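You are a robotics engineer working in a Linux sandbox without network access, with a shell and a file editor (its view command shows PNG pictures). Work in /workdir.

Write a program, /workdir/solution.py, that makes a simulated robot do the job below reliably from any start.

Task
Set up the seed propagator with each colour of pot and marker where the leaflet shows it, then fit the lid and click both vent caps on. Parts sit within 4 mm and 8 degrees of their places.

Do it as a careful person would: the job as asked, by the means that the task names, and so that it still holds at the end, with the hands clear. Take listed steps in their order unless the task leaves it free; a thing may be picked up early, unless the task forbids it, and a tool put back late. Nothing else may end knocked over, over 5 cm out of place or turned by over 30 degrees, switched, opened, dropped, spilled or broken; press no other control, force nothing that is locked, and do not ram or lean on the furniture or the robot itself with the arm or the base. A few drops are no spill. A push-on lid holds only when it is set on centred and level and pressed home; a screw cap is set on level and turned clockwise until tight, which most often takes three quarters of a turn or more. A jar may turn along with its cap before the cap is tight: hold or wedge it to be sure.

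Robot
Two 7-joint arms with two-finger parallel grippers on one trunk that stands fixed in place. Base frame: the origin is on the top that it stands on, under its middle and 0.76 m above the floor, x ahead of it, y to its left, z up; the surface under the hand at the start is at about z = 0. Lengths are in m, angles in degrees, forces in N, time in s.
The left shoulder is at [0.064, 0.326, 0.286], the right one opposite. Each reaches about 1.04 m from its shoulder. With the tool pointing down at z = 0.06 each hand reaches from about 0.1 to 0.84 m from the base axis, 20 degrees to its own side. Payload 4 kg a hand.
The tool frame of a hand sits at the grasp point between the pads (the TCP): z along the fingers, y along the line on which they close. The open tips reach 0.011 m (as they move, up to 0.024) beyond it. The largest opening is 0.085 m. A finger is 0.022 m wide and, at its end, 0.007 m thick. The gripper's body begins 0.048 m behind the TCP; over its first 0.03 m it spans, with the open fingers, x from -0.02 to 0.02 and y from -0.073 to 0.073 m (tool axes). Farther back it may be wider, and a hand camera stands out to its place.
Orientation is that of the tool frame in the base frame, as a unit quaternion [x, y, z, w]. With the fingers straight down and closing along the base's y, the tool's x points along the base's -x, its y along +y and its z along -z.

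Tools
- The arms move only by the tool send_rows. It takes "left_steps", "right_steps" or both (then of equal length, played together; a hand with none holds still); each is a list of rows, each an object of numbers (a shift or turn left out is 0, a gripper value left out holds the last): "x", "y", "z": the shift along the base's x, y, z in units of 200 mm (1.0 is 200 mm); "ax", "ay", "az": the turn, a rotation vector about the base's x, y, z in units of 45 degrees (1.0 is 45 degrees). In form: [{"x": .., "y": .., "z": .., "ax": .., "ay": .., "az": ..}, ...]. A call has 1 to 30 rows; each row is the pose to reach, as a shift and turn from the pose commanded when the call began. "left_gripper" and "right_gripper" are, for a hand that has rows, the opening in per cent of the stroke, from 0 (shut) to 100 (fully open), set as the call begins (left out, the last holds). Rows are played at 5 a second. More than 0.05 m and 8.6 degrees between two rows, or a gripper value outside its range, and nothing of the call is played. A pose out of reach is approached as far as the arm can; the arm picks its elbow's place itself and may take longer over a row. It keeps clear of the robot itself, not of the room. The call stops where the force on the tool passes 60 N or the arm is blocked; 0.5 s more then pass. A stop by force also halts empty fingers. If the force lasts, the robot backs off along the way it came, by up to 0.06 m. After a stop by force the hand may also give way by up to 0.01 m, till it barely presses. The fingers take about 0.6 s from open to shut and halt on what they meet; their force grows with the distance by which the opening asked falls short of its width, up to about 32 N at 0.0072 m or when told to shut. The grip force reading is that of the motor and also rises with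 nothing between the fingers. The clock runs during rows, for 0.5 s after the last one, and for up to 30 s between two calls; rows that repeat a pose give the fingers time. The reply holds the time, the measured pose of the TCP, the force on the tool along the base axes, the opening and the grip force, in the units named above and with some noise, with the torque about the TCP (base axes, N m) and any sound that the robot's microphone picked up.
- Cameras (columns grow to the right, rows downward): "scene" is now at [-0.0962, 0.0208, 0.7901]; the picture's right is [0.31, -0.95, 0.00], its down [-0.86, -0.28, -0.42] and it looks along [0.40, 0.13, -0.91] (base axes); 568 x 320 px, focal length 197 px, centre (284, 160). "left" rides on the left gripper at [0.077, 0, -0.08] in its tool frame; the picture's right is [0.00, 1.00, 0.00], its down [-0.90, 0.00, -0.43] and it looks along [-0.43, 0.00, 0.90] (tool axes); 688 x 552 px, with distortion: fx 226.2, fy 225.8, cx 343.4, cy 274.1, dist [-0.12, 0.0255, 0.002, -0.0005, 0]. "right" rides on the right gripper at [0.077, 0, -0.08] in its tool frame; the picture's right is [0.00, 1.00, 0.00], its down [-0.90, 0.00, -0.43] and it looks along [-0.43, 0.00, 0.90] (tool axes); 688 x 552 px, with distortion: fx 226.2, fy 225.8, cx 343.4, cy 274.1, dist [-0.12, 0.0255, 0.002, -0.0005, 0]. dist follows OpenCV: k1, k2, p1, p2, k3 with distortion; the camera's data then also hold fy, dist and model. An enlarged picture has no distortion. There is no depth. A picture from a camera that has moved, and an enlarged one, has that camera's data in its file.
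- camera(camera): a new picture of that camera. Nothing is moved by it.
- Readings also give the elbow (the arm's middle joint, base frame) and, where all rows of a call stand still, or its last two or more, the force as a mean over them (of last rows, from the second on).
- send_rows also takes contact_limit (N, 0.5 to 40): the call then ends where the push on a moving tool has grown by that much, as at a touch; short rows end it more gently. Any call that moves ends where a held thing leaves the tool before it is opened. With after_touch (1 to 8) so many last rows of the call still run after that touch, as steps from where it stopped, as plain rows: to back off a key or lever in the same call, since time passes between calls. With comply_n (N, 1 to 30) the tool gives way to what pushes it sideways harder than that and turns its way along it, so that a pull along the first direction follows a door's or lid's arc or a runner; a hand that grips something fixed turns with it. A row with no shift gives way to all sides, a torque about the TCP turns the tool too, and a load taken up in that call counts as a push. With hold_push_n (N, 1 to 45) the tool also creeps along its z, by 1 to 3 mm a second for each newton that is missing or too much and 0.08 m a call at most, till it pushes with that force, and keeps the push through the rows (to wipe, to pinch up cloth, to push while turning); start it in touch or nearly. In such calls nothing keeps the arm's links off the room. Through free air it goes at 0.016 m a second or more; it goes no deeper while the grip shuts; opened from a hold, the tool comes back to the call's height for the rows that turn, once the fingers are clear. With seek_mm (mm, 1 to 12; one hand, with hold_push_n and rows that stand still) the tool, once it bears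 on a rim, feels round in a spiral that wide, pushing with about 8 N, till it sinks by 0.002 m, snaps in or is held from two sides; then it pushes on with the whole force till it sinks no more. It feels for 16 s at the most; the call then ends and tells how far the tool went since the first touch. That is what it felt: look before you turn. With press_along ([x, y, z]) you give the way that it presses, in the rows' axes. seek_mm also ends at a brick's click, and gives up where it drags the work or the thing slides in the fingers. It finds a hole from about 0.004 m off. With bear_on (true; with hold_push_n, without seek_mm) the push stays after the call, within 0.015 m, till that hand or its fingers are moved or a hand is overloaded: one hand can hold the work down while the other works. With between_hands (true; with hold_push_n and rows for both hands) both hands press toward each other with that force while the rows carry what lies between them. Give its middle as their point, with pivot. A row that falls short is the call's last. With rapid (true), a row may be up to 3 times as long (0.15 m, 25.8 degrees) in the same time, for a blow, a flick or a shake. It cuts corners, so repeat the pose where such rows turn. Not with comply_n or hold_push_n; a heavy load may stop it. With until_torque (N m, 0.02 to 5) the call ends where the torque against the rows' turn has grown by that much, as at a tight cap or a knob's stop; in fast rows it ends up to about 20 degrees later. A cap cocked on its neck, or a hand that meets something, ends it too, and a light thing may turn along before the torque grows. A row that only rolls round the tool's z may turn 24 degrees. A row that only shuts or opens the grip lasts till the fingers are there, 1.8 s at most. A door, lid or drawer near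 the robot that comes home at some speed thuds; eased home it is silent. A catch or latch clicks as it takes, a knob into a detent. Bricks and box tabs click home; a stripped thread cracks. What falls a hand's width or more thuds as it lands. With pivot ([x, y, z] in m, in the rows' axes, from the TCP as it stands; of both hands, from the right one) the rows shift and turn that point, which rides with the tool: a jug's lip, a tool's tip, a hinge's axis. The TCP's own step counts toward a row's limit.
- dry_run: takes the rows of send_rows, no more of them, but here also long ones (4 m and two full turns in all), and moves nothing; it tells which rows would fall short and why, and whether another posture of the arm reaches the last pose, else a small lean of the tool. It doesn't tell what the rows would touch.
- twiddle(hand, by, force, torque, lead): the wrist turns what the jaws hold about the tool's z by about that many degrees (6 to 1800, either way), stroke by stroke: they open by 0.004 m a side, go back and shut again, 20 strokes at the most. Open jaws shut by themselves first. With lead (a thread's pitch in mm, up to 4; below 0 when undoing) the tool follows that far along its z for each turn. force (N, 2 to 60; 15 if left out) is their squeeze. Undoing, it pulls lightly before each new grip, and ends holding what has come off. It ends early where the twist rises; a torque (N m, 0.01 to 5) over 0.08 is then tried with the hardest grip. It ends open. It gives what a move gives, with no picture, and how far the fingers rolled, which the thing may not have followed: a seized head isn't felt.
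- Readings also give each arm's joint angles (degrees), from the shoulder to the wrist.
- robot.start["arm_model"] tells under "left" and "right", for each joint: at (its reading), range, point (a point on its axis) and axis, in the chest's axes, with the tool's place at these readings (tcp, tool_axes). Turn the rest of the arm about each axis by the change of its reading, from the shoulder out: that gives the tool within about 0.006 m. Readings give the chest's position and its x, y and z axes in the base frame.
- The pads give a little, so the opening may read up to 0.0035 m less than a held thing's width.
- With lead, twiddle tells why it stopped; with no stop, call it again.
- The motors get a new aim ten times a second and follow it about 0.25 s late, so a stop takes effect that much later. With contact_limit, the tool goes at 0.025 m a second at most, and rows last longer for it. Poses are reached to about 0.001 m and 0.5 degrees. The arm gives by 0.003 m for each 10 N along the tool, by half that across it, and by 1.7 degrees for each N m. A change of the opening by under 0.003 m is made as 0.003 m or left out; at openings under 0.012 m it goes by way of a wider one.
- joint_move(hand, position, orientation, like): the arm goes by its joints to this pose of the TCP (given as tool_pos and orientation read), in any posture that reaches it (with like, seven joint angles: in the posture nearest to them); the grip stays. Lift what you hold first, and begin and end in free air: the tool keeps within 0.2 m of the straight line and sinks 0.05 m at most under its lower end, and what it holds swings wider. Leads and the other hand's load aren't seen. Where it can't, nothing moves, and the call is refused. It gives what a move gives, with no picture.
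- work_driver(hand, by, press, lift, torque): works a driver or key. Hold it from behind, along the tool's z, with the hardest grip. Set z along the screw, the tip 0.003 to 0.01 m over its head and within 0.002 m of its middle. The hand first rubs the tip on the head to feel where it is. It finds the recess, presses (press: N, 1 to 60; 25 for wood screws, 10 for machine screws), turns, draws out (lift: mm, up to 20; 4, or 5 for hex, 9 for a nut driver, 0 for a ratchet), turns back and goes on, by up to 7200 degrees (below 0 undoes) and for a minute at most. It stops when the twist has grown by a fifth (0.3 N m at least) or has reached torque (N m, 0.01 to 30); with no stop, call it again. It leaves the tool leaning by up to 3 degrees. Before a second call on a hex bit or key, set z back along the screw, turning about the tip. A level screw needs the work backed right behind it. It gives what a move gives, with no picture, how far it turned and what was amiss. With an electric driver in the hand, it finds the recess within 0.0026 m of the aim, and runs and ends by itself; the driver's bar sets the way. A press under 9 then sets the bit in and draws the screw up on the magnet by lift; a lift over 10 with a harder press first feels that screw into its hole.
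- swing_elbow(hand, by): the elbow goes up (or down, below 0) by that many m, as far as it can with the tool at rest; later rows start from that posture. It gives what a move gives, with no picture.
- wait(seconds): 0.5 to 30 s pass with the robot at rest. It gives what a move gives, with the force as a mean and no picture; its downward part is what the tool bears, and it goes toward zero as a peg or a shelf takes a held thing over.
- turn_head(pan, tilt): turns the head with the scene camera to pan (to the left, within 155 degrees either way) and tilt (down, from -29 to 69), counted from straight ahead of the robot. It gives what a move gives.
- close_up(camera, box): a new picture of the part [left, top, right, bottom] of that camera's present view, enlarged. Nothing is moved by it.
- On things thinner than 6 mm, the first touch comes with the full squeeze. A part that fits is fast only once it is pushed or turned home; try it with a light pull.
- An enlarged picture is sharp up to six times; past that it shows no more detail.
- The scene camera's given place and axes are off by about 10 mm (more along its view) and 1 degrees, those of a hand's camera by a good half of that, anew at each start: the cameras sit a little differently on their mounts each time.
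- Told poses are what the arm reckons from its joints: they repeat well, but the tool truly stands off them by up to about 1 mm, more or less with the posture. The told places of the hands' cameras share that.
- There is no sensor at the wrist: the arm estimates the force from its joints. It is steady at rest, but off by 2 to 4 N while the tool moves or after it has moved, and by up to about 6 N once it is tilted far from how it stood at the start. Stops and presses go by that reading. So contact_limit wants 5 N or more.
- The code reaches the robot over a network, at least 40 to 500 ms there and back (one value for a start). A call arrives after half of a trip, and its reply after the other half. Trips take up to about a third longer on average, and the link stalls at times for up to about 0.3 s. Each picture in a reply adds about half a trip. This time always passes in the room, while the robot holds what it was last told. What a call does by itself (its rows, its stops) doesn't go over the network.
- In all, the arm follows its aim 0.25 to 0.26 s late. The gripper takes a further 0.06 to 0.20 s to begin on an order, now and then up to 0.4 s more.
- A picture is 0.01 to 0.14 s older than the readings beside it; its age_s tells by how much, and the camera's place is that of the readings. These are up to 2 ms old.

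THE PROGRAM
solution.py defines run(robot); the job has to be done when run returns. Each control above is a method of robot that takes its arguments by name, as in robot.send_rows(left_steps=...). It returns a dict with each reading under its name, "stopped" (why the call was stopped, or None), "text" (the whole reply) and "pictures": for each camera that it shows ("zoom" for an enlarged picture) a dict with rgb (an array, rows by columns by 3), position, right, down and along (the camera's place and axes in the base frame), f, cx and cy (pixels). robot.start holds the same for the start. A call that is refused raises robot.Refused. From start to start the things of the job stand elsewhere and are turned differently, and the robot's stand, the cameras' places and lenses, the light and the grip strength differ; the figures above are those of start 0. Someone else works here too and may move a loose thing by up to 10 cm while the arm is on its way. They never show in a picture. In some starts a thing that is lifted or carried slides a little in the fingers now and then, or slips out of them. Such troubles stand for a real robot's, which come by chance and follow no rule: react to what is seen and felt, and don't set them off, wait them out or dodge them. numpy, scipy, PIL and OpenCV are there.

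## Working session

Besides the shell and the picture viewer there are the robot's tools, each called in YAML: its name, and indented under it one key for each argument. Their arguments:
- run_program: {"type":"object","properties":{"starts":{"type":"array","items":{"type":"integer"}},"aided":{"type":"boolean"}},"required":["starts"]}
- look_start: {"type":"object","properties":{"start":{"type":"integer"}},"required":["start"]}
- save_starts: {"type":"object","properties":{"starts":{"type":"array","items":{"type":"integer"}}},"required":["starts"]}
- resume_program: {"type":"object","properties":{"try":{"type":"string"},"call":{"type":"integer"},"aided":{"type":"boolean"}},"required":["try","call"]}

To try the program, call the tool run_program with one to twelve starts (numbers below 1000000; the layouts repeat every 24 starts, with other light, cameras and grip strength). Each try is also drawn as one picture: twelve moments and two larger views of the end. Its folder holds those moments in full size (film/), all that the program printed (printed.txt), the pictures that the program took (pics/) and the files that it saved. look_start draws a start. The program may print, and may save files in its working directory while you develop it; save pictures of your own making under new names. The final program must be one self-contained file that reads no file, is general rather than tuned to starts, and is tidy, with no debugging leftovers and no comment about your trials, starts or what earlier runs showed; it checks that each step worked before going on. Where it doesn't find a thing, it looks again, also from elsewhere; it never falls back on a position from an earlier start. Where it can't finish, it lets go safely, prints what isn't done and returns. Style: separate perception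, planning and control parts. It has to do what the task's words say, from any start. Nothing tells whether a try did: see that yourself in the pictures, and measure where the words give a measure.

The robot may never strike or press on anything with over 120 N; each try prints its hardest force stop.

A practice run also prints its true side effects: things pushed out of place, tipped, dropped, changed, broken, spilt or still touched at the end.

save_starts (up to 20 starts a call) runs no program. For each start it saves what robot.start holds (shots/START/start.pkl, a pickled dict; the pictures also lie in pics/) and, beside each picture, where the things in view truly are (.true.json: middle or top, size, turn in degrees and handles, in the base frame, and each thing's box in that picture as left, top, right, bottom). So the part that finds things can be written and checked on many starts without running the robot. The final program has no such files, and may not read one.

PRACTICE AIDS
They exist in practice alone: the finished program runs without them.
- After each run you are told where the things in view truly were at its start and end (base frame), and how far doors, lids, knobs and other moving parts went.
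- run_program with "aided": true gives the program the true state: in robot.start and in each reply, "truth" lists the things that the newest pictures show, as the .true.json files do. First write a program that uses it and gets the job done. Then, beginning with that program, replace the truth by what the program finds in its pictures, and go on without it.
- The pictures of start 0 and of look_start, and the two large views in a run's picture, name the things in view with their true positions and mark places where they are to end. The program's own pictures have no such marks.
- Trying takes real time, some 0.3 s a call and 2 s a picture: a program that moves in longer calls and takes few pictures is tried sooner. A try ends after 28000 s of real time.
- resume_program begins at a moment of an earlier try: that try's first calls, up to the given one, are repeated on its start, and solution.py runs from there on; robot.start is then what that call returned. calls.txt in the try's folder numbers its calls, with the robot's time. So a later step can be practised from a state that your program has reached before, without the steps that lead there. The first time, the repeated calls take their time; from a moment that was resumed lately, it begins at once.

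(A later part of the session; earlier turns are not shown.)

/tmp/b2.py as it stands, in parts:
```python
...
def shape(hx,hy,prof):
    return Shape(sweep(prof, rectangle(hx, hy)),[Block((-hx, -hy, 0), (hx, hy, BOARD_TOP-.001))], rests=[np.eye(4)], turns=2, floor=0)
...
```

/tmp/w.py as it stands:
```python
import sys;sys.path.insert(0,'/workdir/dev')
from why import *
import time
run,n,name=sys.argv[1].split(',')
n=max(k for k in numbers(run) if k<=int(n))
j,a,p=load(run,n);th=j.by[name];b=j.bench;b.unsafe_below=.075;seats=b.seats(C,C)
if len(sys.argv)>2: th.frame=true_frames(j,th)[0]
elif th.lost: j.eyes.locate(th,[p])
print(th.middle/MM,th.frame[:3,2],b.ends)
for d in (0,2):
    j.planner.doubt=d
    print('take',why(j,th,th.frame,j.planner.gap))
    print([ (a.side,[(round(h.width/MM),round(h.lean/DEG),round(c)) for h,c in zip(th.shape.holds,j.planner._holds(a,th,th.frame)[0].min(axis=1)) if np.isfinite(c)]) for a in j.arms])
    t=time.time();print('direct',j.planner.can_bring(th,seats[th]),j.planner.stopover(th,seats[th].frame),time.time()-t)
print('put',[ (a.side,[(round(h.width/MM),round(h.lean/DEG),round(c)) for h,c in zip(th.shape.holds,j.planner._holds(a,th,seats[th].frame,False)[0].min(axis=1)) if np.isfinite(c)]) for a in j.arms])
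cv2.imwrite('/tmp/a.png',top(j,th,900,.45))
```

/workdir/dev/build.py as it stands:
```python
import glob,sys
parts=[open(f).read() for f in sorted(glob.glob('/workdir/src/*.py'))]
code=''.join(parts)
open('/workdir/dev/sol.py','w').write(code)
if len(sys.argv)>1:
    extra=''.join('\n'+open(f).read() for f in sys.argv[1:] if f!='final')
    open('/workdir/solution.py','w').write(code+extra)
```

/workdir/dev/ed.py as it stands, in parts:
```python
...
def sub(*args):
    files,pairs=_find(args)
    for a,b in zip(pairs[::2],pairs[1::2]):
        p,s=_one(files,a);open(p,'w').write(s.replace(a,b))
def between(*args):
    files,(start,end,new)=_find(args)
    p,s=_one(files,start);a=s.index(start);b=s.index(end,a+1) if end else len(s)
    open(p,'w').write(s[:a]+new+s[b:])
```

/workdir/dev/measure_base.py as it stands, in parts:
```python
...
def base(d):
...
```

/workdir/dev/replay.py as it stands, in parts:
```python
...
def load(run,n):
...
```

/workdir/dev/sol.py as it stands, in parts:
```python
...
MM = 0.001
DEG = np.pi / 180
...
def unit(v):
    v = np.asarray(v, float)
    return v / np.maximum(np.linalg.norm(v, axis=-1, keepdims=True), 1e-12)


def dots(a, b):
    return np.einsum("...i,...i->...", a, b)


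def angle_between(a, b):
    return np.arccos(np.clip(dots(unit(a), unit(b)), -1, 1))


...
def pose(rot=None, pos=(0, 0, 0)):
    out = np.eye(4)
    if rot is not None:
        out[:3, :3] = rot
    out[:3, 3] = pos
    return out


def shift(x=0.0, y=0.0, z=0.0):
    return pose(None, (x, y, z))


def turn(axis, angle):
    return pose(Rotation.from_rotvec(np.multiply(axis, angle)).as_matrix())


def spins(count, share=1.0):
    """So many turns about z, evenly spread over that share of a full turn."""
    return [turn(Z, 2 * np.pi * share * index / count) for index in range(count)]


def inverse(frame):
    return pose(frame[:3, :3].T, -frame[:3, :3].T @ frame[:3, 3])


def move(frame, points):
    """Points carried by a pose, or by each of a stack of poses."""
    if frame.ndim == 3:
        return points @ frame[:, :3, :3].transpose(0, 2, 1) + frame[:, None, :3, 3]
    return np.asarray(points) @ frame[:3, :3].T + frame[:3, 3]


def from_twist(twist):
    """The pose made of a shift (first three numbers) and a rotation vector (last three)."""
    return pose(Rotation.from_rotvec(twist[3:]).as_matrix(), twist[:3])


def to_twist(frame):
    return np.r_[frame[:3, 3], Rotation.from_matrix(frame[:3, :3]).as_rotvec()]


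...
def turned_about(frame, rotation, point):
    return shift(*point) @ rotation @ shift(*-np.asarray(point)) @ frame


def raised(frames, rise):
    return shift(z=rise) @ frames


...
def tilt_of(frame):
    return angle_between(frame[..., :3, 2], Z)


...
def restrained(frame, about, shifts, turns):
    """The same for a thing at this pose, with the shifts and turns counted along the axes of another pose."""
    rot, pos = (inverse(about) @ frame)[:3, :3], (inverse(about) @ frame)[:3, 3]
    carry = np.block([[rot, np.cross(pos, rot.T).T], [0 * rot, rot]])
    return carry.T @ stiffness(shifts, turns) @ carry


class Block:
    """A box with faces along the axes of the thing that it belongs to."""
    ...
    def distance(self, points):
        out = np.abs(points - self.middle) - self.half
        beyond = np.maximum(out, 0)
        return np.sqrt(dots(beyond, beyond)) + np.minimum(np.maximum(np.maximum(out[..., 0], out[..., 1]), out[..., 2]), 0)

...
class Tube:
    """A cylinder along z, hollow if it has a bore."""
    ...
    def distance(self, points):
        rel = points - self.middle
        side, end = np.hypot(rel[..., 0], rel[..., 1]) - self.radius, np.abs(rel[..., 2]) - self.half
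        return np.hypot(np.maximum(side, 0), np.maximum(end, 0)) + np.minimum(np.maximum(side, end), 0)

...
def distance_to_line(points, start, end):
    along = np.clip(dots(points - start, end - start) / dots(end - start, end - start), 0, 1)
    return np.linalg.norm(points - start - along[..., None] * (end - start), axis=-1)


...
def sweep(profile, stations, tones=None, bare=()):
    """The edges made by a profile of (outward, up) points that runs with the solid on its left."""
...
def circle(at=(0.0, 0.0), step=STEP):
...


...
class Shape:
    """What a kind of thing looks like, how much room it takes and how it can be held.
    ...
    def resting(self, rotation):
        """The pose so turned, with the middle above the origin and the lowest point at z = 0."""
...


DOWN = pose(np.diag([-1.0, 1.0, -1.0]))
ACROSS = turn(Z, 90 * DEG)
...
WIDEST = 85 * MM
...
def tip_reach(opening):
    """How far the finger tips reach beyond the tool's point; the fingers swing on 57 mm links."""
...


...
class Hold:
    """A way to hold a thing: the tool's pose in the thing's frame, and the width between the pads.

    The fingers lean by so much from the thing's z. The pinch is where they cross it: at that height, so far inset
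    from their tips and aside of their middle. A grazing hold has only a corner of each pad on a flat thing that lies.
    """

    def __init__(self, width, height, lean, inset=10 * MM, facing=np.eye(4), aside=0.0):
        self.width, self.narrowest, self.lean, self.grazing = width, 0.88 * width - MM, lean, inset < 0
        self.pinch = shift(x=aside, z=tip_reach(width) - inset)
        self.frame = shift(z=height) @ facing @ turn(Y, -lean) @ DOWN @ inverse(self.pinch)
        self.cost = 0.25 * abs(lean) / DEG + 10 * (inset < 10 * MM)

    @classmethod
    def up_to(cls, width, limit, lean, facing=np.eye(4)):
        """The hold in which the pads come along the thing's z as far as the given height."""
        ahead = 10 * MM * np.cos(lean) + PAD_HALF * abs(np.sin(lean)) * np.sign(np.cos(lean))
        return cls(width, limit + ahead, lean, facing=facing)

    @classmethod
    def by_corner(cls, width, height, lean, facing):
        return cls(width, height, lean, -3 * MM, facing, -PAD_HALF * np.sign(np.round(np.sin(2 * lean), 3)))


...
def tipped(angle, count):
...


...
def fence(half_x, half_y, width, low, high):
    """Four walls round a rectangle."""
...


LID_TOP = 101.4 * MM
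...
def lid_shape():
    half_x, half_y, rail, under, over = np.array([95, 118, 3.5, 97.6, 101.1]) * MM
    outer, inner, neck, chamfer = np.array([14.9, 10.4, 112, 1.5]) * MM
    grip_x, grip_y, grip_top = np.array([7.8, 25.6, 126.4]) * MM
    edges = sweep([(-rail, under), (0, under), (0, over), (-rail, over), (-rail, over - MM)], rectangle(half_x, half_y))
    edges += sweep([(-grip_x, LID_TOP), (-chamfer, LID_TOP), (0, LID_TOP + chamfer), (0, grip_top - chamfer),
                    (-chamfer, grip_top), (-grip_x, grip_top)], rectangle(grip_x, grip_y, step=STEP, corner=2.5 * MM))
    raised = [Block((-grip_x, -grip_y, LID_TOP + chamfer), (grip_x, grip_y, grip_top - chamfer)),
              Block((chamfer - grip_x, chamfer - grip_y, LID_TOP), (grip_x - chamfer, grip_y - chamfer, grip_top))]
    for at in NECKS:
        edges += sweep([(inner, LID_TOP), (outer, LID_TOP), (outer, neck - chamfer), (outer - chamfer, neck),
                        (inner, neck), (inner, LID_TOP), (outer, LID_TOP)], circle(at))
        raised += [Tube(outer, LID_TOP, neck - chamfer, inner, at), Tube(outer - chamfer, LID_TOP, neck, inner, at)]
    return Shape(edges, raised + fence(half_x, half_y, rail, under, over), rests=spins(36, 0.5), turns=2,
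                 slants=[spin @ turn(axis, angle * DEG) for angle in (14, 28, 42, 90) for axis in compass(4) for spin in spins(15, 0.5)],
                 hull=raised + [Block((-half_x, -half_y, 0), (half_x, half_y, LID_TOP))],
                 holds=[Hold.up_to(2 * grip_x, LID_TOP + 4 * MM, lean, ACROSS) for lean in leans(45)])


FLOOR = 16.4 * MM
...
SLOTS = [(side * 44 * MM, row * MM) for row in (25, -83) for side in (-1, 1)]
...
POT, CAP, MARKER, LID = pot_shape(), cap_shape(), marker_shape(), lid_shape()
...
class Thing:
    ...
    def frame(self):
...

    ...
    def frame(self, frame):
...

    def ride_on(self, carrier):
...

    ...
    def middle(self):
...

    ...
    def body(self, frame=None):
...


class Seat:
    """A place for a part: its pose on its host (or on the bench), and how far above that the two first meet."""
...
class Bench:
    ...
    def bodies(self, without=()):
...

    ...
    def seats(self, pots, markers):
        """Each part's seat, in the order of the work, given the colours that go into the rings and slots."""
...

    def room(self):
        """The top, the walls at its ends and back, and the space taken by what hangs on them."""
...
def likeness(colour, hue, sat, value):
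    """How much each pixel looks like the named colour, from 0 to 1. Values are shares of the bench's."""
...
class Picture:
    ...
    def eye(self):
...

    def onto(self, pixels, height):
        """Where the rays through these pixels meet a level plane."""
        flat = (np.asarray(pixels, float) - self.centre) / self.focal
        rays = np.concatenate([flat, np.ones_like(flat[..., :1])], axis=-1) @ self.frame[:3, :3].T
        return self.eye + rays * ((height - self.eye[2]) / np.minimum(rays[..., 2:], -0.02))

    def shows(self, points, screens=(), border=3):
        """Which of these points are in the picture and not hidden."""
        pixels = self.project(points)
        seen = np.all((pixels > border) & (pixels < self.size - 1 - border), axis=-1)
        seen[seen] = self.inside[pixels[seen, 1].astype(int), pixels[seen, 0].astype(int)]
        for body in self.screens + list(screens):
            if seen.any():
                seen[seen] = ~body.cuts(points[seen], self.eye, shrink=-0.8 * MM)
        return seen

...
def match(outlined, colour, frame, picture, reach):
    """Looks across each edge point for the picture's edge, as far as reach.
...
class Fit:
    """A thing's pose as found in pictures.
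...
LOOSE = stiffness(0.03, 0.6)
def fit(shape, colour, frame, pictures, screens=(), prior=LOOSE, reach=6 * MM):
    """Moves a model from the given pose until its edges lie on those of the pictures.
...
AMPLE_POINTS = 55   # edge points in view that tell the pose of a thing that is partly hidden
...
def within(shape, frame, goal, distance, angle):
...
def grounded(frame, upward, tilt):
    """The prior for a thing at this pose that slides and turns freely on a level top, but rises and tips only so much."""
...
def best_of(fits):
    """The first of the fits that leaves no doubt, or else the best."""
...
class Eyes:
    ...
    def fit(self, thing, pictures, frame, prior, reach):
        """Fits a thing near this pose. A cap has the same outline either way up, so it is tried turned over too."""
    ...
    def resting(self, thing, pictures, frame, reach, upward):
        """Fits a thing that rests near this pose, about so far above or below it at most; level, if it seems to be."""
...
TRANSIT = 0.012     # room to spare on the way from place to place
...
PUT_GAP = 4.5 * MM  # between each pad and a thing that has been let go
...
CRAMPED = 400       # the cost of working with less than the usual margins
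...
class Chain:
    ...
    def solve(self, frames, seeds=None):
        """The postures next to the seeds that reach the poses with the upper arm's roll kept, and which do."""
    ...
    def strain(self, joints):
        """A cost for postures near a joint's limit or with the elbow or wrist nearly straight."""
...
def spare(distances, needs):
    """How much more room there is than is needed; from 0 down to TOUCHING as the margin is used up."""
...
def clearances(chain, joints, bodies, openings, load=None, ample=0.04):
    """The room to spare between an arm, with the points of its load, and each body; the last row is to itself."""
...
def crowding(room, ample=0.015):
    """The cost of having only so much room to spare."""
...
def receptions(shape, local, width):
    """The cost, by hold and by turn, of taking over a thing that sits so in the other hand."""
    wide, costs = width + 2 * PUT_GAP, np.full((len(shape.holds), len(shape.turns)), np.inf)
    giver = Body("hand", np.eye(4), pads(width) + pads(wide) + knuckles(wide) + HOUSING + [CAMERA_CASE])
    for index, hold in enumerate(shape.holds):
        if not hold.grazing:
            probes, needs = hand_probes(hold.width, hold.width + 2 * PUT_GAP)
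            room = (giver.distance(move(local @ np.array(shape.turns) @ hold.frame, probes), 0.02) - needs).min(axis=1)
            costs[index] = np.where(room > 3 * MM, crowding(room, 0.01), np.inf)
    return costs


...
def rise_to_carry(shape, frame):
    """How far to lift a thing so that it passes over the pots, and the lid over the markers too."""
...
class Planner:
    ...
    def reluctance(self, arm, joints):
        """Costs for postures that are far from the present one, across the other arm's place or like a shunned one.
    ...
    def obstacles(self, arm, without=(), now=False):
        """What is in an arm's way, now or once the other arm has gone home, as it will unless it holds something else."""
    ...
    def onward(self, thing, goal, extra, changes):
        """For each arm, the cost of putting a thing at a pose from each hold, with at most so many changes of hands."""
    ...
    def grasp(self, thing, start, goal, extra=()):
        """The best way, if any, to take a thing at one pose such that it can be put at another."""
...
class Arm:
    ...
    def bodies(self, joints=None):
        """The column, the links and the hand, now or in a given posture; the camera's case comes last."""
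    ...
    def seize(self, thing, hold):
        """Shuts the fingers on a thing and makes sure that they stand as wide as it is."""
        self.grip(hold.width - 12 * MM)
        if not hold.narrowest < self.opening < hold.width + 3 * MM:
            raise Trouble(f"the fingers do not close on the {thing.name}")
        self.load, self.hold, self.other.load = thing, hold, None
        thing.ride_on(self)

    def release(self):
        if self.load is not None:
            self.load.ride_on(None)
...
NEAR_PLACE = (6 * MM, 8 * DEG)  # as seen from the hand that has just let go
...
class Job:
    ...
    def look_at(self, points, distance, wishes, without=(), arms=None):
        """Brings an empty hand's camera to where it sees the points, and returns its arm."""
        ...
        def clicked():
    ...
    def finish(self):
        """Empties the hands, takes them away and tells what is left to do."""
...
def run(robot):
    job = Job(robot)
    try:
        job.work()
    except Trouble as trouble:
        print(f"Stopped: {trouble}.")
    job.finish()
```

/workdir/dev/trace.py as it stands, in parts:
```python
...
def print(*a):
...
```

```bash
cd /workdir && awk 'length>120{print substr(FILENAME,5,1) FNR":"$0}' src/*.py; cat dev/ed.py; grep -ln "onto(" dev/*.py; which black ruff autopep8 yapf 2>/dev/null
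```

```text
a144:        return np.sqrt(dots(beyond, beyond)) + np.minimum(np.maximum(np.maximum(out[..., 0], out[..., 1]), out[..., 2]), 0)
c27:    return links + [Block((-0.02, -0.04, -0.08), (0.02, 0.04, -0.048)), Block((-0.02, -wide, -0.11), (0.02, wide, -0.06))]
c70:    profile = [(0, 0), (foot - MM, 0), (foot, heel), (wall, neck), (collar, neck), (collar, top), (bore, top), (bore, soil)]
c77:    return Shape(sweep(profile, circle(), bare=(6,)), solids + [Tube(foot - MM, 0, heel), Tube(collar, neck, top, bore)],
c78:                 rests=[np.eye(4)] + tipped(17, 8) + tipped(83, 16) + tipped(180, 1), stands=[np.eye(4)] + tipped(83, 8),
c80:                 cones=[(foot, heel, wall, neck), (collar, neck, collar, top)], soil=(bore, soil), turns=24, holds=holds)
c140:                 slants=[spin @ turn(axis, angle * DEG) for angle in (14, 28, 42, 90) for axis in compass(4) for spin in spins(15, 0.5)],
c180:    return Shape([part for part in edges if part["point"][:, 2].min() < low - MM], [Block((-half, -thick, 0), (half, thick, low))],
c255:        return [thing.body() for thing in self.things if thing.frame is not None and thing not in without] + self.holders
c271:        seats.update({self.markers[colour]: Seat(self.base, shift(*at, FLOOR), 15.5 * MM) for colour, at in zip(markers, SLOTS)})
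d89:                                         cv2.morphologyEx(self.colour(name), cv2.MORPH_CLOSE, np.ones((2 * gap + 1,) * 2)))
d193:    return np.c_[pull, np.cross(points, pull), outline], offset, sharp[rows, best], tint[rows, best], np.full(len(rows), pixel)
d224:        found = [match(outlined, colour, frame, picture, reach) for picture, outlined in outlines if len(outlined[0]) > 5]
d228:        trust = sharp * (0.3 + 0.7 * tint) * np.concatenate([np.full(len(part[1]), min(1.0, 60 / len(part[1]))) for part in found])
d236:    seen = (sharp * (0.6 + 0.4 * tint) > 0.3) & (np.abs(offset - pull @ change) < np.maximum(shape.tolerance / pixel, 1.0))
d238:    return Fit(frame, np.average(seen, weights=worth), np.average(seen * tint, weights=worth), len(seen), information[:6, :6])
e55:    colour, soil, seen = (cv2.getRectSubPix(layer, size.tolist(), (first - slack + (size - 1) / 2).tolist()) for layer in layers)
e69:    """Places where the picture may show a shape resting in one of these ways at that height, best first, each with its likeliest poses."""
e83:        if np.linalg.norm(spot - picture.eye[:2]) > 0.5 or layers[0][max(row - near, 0):row + near, max(col - near, 0):col + near].sum() * plan.cell ** 2 < (shape.reach / 6) ** 2:
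e93:        here = np.linalg.norm(move(np.array(found), shape.middle[None])[:, 0] - move(found[0], shape.middle), axis=1) < 0.7 * shape.reach
e126:    green = cv2.morphologyEx(np.uint8(inks[..., 1] - inks[..., ::2].max(axis=2) > 0.025), cv2.MORPH_CLOSE, np.ones((5, 5)))
f45:    """The prior for a thing at this pose that slides and turns freely on a level top, but rises and tips only so much."""
f81:        pixels = lens["f"] * flat * (1 + lens["dist"][0] * square + lens["dist"][1] * square ** 2) + (lens["cx"], lens["cy"])
f108:        found = self.fit(thing, pictures, frame, grounded(frame, upward, (0.3 if shape.reach > 0.1 else 4) * DEG), reach)
f140:            found = best_of(self.fit(thing, pictures, frame, grounded(frame, 0.3 * MM, 0.5 * DEG), far / 2) for far in reaches)
f141:            found.frame, found.good = (frame, True) if found.count < AMPLE_POINTS else (found.frame, found.quality > 0.6)
f185:            guesses = [self.resting(thing, [picture], frame, max(shape.reach / 8, 8 * MM), shape.floor + MM) for frame in place]
f231:        guesses = [start] + [turned_about(start, turn(pinch[:3, 1], angle * DEG), pinch[:3, 3]) for angle in (9, -9, 20, -20, 35, -35)]
f246:        found = self.fit(anchor, [reference], anchor.frame, restrained(anchor.frame, shift(*anchor.middle), 2 * MM, 0.2 * DEG), 5 * MM)
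f262:            found = best_of(self.fit(base, [picture], shift(*offset) @ base.frame, LOOSE, 16 * MM) for offset in offsets)
f265:                sights.append((picture.told, inverse(picture.frame) @ found.frame, np.linalg.cholesky(np.linalg.inv(spread)).T))
f270:            return [to_twist(inverse(told @ from_twist(values[6:]) @ seen) @ base.frame @ from_twist(values[:6])) for told, seen, _ in sights]
f274:            priors = [frame[2:3, 3] / (0.7 * MM), frame[:2, 2] / (0.1 * DEG), values[6:9] / (7 * MM), values[9:] / (0.7 * DEG)]
g51:        joints[:, 1] = angle_between(reach, Z) - np.arccos((self.upper ** 2 + span ** 2 - self.fore ** 2) / (2 * self.upper * span))
g72:            step = (effect @ np.linalg.solve(effect.transpose(0, 2, 1) @ effect + 1e-5 * np.eye(6), miss[..., None]))[..., 0]
g114:            room[near] = np.minimum(room[near], spare(body.distance(probes[near], exact_within=ample), needs).min(axis=1))
g116:    own = [distance_to_line(probes[:, ::3], points[:, None, 1], end) for end in (points[:, None, 3], chain.shoulder * (1, 1, 0))]
g183:        self.homes = {arm: arm.chain.solve((shift(0.36, arm.chain.shoulder[1], 0.3) @ turn(Z, np.pi) @ DOWN)[None])[0][0] for arm in arms}
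g201:        """What is in an arm's way, now or once the other arm has gone home, as it will unless it holds something else."""
g246:        costs = np.where((frames[:, 2, 2] < -0.2) & (np.abs(frames[:, 2, 1]) < 0.55), 0.3 * (np.pi - tilt_of(frames)) / DEG, np.inf)
g263:        costs += crowding(tight) + CRAMPED * (overdrawn > 0) + 200 * overdrawn + strain + self.reluctance(arm, postures[3])
g276:            costs[widths == width], postures[widths == width] = rated[0].reshape(-1, count), rated[1].reshape(-1, count, 7)
g293:                   and (part.shape.round or part.carrier is bench.base) and part.body().distance(thing.middle[None])[0] < 0.12]
g320:        return min((option for option in options if np.isfinite(option.cost)), key=lambda option: option.cost, default=None)
g332:                costs[live] += np.where(room > TRANSIT, crowding(room, 0.04) + arm.chain.strain(joints[live]), np.inf) / 2
g345:        takings = receptions(shape, thing.local, giver.opening) + self.onward(thing, goal, (), changes=1)[taker][:, None]
g353:            if clearances(taker.chain, np.array([near, grasp.posture]), giver.bodies(posture)[:-2], [WIDEST]).min() > 0.02:
g361:                                       [arm.opening, arm.opening + 2 * PUT_GAP], self.obstacles(arm), rise_to_carry(shape, seat.frame))
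g363:        return (Seat(seat.host, seat.local @ shape.turns[best], seat.entry), postures[best]) if np.isfinite(costs[best]) else None
g366:        """Tool poses, leaning by these angles, with the shut finger tips on a thing; their costs, and the postures above."""
g386:                if np.isinf(costs).all() or any(body.distance(points + stroke).min() < need for body, need in zip(bodies, needs)):
g407:        radius = max(np.linalg.norm(move(stand, thing.shape.corners)[:, :2], axis=1).max() for stand in thing.shape.stands)
g420:        """A free place to which a thing can be brought and from which it gets to its goal past the extra bodies; or None."""
h44:            self.frame = pose(Rotation.from_quat(reply[f"{self.side}_orientation"]).as_matrix(), reply[f"{self.side}_tool_pos"])
i226:            observer = self.look_at(move(host.frame, host.shape.surface), 0.36, unit(compass(8)[1::2] - 0.6 * Z), [host])
i297:        thing.frame = raised(seat.frame, (thing.frame[2, 3] - seat.frame[2, 3]) * (thing.shape is CAP or seat.host is None))
i310:        if thing.lost or not within(thing.shape, thing.frame, seat.frame, *NEAR_PLACE) or (thing.shape is CAP and not clicked()):
i458:        left = [thing.name for thing in self.bench.parts if thing not in self.seats or thing.carrier is not self.seats[thing].host]
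i459:        print("Not done: " + ", ".join(left) + "." if left else "Done: pots, markers, lid and both vent caps are fitted.")
"""sub(a,b,a,b...) / between(start,end,new): edit whichever src file holds the text; a first argument ending in .py names the file"""
import glob
def _find(args):
    if args[0].endswith('.py'): return ['/workdir/'+args[0]],args[1:]
    return sorted(glob.glob('/workdir/src/*.py')),args
def _one(files,a):
    hits=[(p,open(p).read()) for p in files if a in open(p).read()]
    assert len(hits)==1 and hits[0][1].count(a)==1,(a,[(p,s.count(a)) for p,s in hits])
    return hits[0]
def sub(*args):
    files,pairs=_find(args)
    for a,b in zip(pairs[::2],pairs[1::2]):
        p,s=_one(files,a);open(p,'w').write(s.replace(a,b))
def between(*args):
    files,(start,end,new)=_find(args)
    p,s=_one(files,start);a=s.index(start);b=s.index(end,a+1) if end else len(s)
    open(p,'w').write(s[:a]+new+s[b:])
dev/sol.py
```

```bash
cd /workdir && cat > /tmp/wrap.py <<'E'
import glob
R={
'a144':'''        deepest = np.maximum(np.maximum(out[..., 0], out[..., 1]), out[..., 2])
        return np.sqrt(dots(beyond, beyond)) + np.minimum(deepest, 0)''',
'c27':'''    return links + [Block((-0.02, -0.04, -0.08), (0.02, 0.04, -0.048)),
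                    Block((-0.02, -wide, -0.11), (0.02, wide, -0.06))]''',
'c70':'''    profile = [(0, 0), (foot - MM, 0), (foot, heel), (wall, neck),
               (collar, neck), (collar, top), (bore, top), (bore, soil)]''',
'c77':'''    solids += [Tube(foot - MM, 0, heel), Tube(collar, neck, top, bore)]
    return Shape(sweep(profile, circle(), bare=(6,)), solids,''',
'c78':'''                 rests=[np.eye(4)] + tipped(17, 8) + tipped(83, 16) + tipped(180, 1),''',
'c80':'''                 cones=[(foot, heel, wall, neck), (collar, neck, collar, top)], soil=(bore, soil),
                 stands=[np.eye(4)] + tipped(83, 8), turns=24, holds=holds)''',
'c140':'''                 slants=[spin @ turn(axis, angle * DEG)
                         for angle in (14, 28, 42, 90) for axis in compass(4) for spin in spins(15, 0.5)],''',
'c180':'''    edges = [part for part in edges if part["point"][:, 2].min() < low - MM]
    return Shape(edges, [Block((-half, -thick, 0), (half, thick, low))],''',
'c255':'''        known = [thing for thing in self.things if thing.frame is not None and thing not in without]
        return [thing.body() for thing in known] + self.holders''',
'c271':'''        seats.update({self.markers[colour]: Seat(self.base, shift(*at, FLOOR), 15.5 * MM)
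                      for colour, at in zip(markers, SLOTS)})''',
'd88':'''            square = np.ones((2 * gap + 1,) * 2)
            self._likeness[name, gap] = (likeness(name, *self._tones).astype(np.float32) if gap == 0 else''',
'd89':'''                                         cv2.morphologyEx(self.colour(name), cv2.MORPH_CLOSE, square))''',
'd193':'''    effect = np.c_[pull, np.cross(points, pull), outline]
    return effect, offset, sharp[rows, best], tint[rows, best], np.full(len(rows), pixel)''',
'd224':'''        found = [match(outlined, colour, frame, picture, reach)
                 for picture, outlined in outlines if len(outlined[0]) > 5]''',
'd228':'''        shares = np.concatenate([np.full(len(part[1]), min(1.0, 60 / len(part[1]))) for part in found])
        trust = sharp * (0.3 + 0.7 * tint) * shares''',
'd236':'''    close = np.abs(offset - pull @ change) < np.maximum(shape.tolerance / pixel, 1.0)
    seen = close & (sharp * (0.6 + 0.4 * tint) > 0.3)''',
'd238':'''    quality, tinted = np.average([seen, seen * tint], axis=1, weights=worth)
    return Fit(frame, quality, tinted, len(seen), information[:6, :6])''',
'e55':'''    middle = first - slack + (size - 1) / 2
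    colour, soil, seen = (cv2.getRectSubPix(layer, size.tolist(), middle.tolist()) for layer in layers)''',
'e69':'''    """Places where the picture may show a shape that rests in one of these ways at that height.

    The best place comes first, and each is a list of its likeliest poses.
    """''',
'e83':'''        coloured = layers[0][max(row - near, 0):row + near, max(col - near, 0):col + near].sum() * plan.cell ** 2
        if np.linalg.norm(spot - picture.eye[:2]) > 0.5 or coloured < (shape.reach / 6) ** 2:''',
'e93':'''        middles = move(np.array(found), shape.middle[None])[:, 0]
        here = np.linalg.norm(middles - middles[0], axis=1) < 0.7 * shape.reach''',
'e126':'''    green = np.uint8(inks[..., 1] - inks[..., ::2].max(axis=2) > 0.025)
    green = cv2.morphologyEx(green, cv2.MORPH_CLOSE, np.ones((5, 5)))''',
'f45':'''    """The prior for a thing at this pose that slides and turns freely on a level top, but hardly rises or tips."""''',
'f81':'''        distortion = 1 + lens["dist"][0] * square + lens["dist"][1] * square ** 2
        pixels = lens["f"] * flat * distortion + (lens["cx"], lens["cy"])''',
'f108':'''        prior = grounded(frame, upward, (0.3 if shape.reach > 0.1 else 4) * DEG)
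        found = self.fit(thing, pictures, frame, prior, reach)''',
'f140':'''            prior = grounded(frame, 0.3 * MM, 0.5 * DEG)
            found = best_of(self.fit(thing, pictures, frame, prior, far / 2) for far in reaches)''',
'f141':'''            hidden = found.count < AMPLE_POINTS
            found.frame, found.good = (frame, True) if hidden else (found.frame, found.quality > 0.6)''',
'f185':'''            reach = max(shape.reach / 8, 8 * MM)
            guesses = [self.resting(thing, [picture], frame, reach, shape.floor + MM) for frame in place]''',
'f231':'''        guesses = [start] + [turned_about(start, turn(pinch[:3, 1], angle * DEG), pinch[:3, 3])
                             for angle in (9, -9, 20, -20, 35, -35)]''',
'f246':'''        prior = restrained(anchor.frame, shift(*anchor.middle), 2 * MM, 0.2 * DEG)
        found = self.fit(anchor, [reference], anchor.frame, prior, 5 * MM)''',
'f262':'''            starts = (shift(*offset) @ base.frame for offset in offsets)
            found = best_of(self.fit(base, [picture], start, LOOSE, 16 * MM) for start in starts)''',
'f265':'''                weights = np.linalg.cholesky(np.linalg.inv(spread)).T
                sights.append((picture.told, inverse(picture.frame) @ found.frame, weights))''',
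'f270':'''            frame, mount = base.frame @ from_twist(values[:6]), from_twist(values[6:])
            return [to_twist(inverse(told @ mount @ seen) @ frame) for told, seen, _ in sights]''',
'f274':'''            priors = [frame[2:3, 3] / (0.7 * MM), frame[:2, 2] / (0.1 * DEG),
                      values[6:9] / (7 * MM), values[9:] / (0.7 * DEG)]''',
'g51':'''        lift = np.arccos((self.upper ** 2 + span ** 2 - self.fore ** 2) / (2 * self.upper * span))
        joints[:, 1] = angle_between(reach, Z) - lift''',
'g72':'''            damped = effect.transpose(0, 2, 1) @ effect + 1e-5 * np.eye(6)
            step = (effect @ np.linalg.solve(damped, miss[..., None]))[..., 0]''',
'g114':'''            distances = body.distance(probes[near], exact_within=ample)
            room[near] = np.minimum(room[near], spare(distances, needs).min(axis=1))''',
'g116':'''    own = [distance_to_line(probes[:, ::3], points[:, None, 1], end)
           for end in (points[:, None, 3], chain.shoulder * (1, 1, 0))]''',
'g183':'''        tools = {arm: shift(0.36, arm.chain.shoulder[1], 0.3) @ turn(Z, np.pi) @ DOWN for arm in arms}
        self.homes = {arm: arm.chain.solve(tool[None])[0][0] for arm, tool in tools.items()}''',
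'g201':'''        """What is in an arm's way, now or once the other arm has gone home, as it will unless it has a load."""''',
'g246':'''        downward = (frames[:, 2, 2] < -0.2) & (np.abs(frames[:, 2, 1]) < 0.55)
        costs = np.where(downward, 0.3 * (np.pi - tilt_of(frames)) / DEG, np.inf)''',
'g263':'''        costs += crowding(tight) + CRAMPED * (overdrawn > 0) + 200 * overdrawn + strain
        costs += self.reluctance(arm, postures[3])''',
'g276':'''            costs[widths == width] = rated[0].reshape(-1, count)
            postures[widths == width] = rated[1].reshape(-1, count, 7)''',
'g293':'''                   and (part.shape.round or part.carrier is bench.base)
                   and part.body().distance(thing.middle[None])[0] < 0.12]''',
'g320':'''        options = [option for option in options if np.isfinite(option.cost)]
        return min(options, key=lambda option: option.cost, default=None)''',
'g332':'''                cost = crowding(room, 0.04) + arm.chain.strain(joints[live])
                costs[live] += np.where(room > TRANSIT, cost / 2, np.inf)''',
'g345':'''        onward = self.onward(thing, goal, (), changes=1)[taker]
        takings = receptions(shape, thing.local, giver.opening) + onward[:, None]''',
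'g353':'''            links = giver.bodies(posture)[:-2]
            if clearances(taker.chain, np.array([near, grasp.posture]), links, [WIDEST]).min() > 0.02:''',
'g361':'''                                       [arm.opening, arm.opening + 2 * PUT_GAP], self.obstacles(arm),
                                       rise_to_carry(shape, seat.frame))''',
'g363':'''        turned = Seat(seat.host, seat.local @ shape.turns[best], seat.entry)
        return (turned, postures[best]) if np.isfinite(costs[best]) else None''',
'g366':'''        """Tool poses at these slopes with the shut finger tips on a thing, their costs, and the postures above."""''',
'g386':'''                meets = (body.distance(points + stroke).min() < need for body, need in zip(bodies, needs))
                if np.isinf(costs).all() or any(meets):''',
'g407':'''        footprints = move(np.array(thing.shape.stands), thing.shape.corners)[..., :2]
        radius = np.linalg.norm(footprints, axis=2).max()''',
'g420':'''        """A free place, if any, to which a thing can be brought and from which it gets to its goal past the extras."""''',
'h44':'''            rotation = Rotation.from_quat(reply[f"{self.side}_orientation"]).as_matrix()
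            self.frame = pose(rotation, reply[f"{self.side}_tool_pos"])''',
'i226':'''            ways = unit(compass(8)[1::2] - 0.6 * Z)
            observer = self.look_at(move(host.frame, host.shape.surface), 0.36, ways, [host])''',
'i297':'''        proud = thing.frame[2, 3] - seat.frame[2, 3] if thing.shape is CAP or seat.host is None else 0
        thing.frame = raised(seat.frame, proud)''',
'i310':'''        loose = thing.shape is CAP and not clicked()
        if thing.lost or loose or not within(thing.shape, thing.frame, seat.frame, *NEAR_PLACE):''',
'i458':'''        left = ", ".join(thing.name for thing in self.bench.parts
                         if thing not in self.seats or thing.carrier is not self.seats[thing].host)''',
'i459':'''        print(f"Not done: {left}." if left else "Done: pots, markers, lid and both vent caps are fitted.")''',
}
for p in sorted(glob.glob('/workdir/src/*.py')):
    L=open(p).read().split('\n');k=p.split('/')[-1][0]
    open(p,'w').write('\n'.join(R.get(f'{k}{i+1}',l) for i,l in enumerate(L)))
E
python3 /tmp/wrap.py && cd dev && python3 - <<'E'
from ed import *
between('    def onto(self','    def shows(','')
sub('''        print(f"Stopped: {trouble}.")
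    job.finish()''','''        print(f"Stopped: {trouble}.")
    finally:
        job.finish()''')
# skewed holds for a lid that lies aslant
sub('''    from their tips and aside of their middle. A grazing hold has only a corner of each pad on a flat thing that lies.
    """

    def __init__(self, width, height, lean, inset=10 * MM, facing=np.eye(4), aside=0.0):
        self.width, self.narrowest, self.lean, self.grazing = width, 0.88 * width - MM, lean, inset < 0
        self.pinch = shift(x=aside, z=tip_reach(width) - inset)
        self.frame = shift(z=height) @ facing @ turn(Y, -lean) @ DOWN @ inverse(self.pinch)
        self.cost = 0.25 * abs(lean) / DEG + 10 * (inset < 10 * MM)
''','''    from their tips and aside of their middle. A grazing hold has only a corner of each pad on a flat thing that lies.
    In a skew hold the pads come at an angle to the thing's faces, and right it as it is lifted.
    """

    def __init__(self, width, height, lean, inset=10 * MM, facing=np.eye(4), aside=0.0, skew=0.0):
        self.width, self.lean, self.skew, self.grazing = width, lean, skew, inset < 0
        self.narrowest, self.widest = 0.88 * width - MM, width + 3 * MM + 2 * inset * abs(np.tan(skew))
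        self.pinch = shift(x=aside, z=tip_reach(width) - inset)
        self.frame = shift(z=height) @ facing @ turn(Y, -lean) @ DOWN @ turn(X, skew) @ inverse(self.pinch)
        self.righting = turned_about(np.eye(4), turn(X, skew), self.pinch[:3, 3])
        self.cost = 0.25 * abs(lean) / DEG + 10 * (inset < 10 * MM) + 100 * (skew != 0)
''','''    return Shape(edges, raised + fence(half_x, half_y, rail, under, over), rests''','''    holds = [Hold.up_to(2 * grip_x, LID_TOP + 4 * MM, lean, ACROSS) for lean in leans(45)]
    holds += [Hold(2 * grip_x, grip_top - 7 * MM, lean, facing=ACROSS, skew=skew)
              for lean in leans(15) for skew in leans(15, 15)]
    return Shape(edges, raised + fence(half_x, half_y, rail, under, over), rests''',
'''(half_x, half_y, LID_TOP))],
                 holds=[Hold.up_to(2 * grip_x, LID_TOP + 4 * MM, lean, ACROSS) for lean in leans(45)])''','''(half_x, half_y, LID_TOP))], holds=holds)''',
'''self.opening < hold.width + 3 * MM:''','''self.opening < hold.widest:''',
'''        thing.ride_on(self)

    def release''','''        thing.ride_on(self)
        thing.local = hold.righting @ thing.local

    def release''',
'''        if not hold.grazing:
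            probes, needs''','''        if not (hold.grazing or hold.skew):
            probes, needs''')
E
cd .. && python3 dev/build.py && awk 'length>120{print substr(FILENAME,5,1) FNR":"$0}' src/*.py; python3 dev/w.py 023_start189,332,lid; python3 - <<'E'
import sys;sys.path.insert(0,'/workdir/dev')
from sol import *
for h in LID.holds:
    local=h.righting@inverse(h.frame); print(round(h.lean/DEG),round(h.skew/DEG),np.round(local[:3,0],3),round(h.widest/MM,1))
E
```

```text
023_start189,332,lid [183.1 -38.8 110.6] [-0.4 -0.3  0.9] [0.183, -0.039, 0.11] [-0.6  0.6]
  take [(22, 'l w16 l15 1:mast'), (22, 'l w16 l-15 1:mast'), (4, 'r w16 l0 2:rack'), (-2, 'r w16 l0 0:mast')]
  grasp ('left', 224, 16, 15)
-45 0 [-0. -1. -0.] 18.6
-30 0 [-0. -1. -0.] 18.6
-15 0 [-0. -1. -0.] 18.6
0 0 [-0. -1.  0.] 18.6
15 0 [-0. -1.  0.] 18.6
30 0 [-0. -1.  0.] 18.6
45 0 [-0. -1.  0.] 18.6
-15 -15 [-0. -1. -0.] 24.0
-15 15 [-0. -1. -0.] 24.0
0 -15 [-0. -1. -0.] 24.0
0 15 [-0. -1.  0.] 24.0
15 -15 [-0. -1.  0.] 24.0
15 15 [-0. -1.  0.] 24.0
```

```bash
cd /workdir && python3 dev/build.py final && python3 -c "import ast;ast.parse(open('solution.py').read())" && wc solution.py && grep -n "truth\|pickle\|open(" solution.py
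```

```text
  2376  15383 126104 solution.py
```

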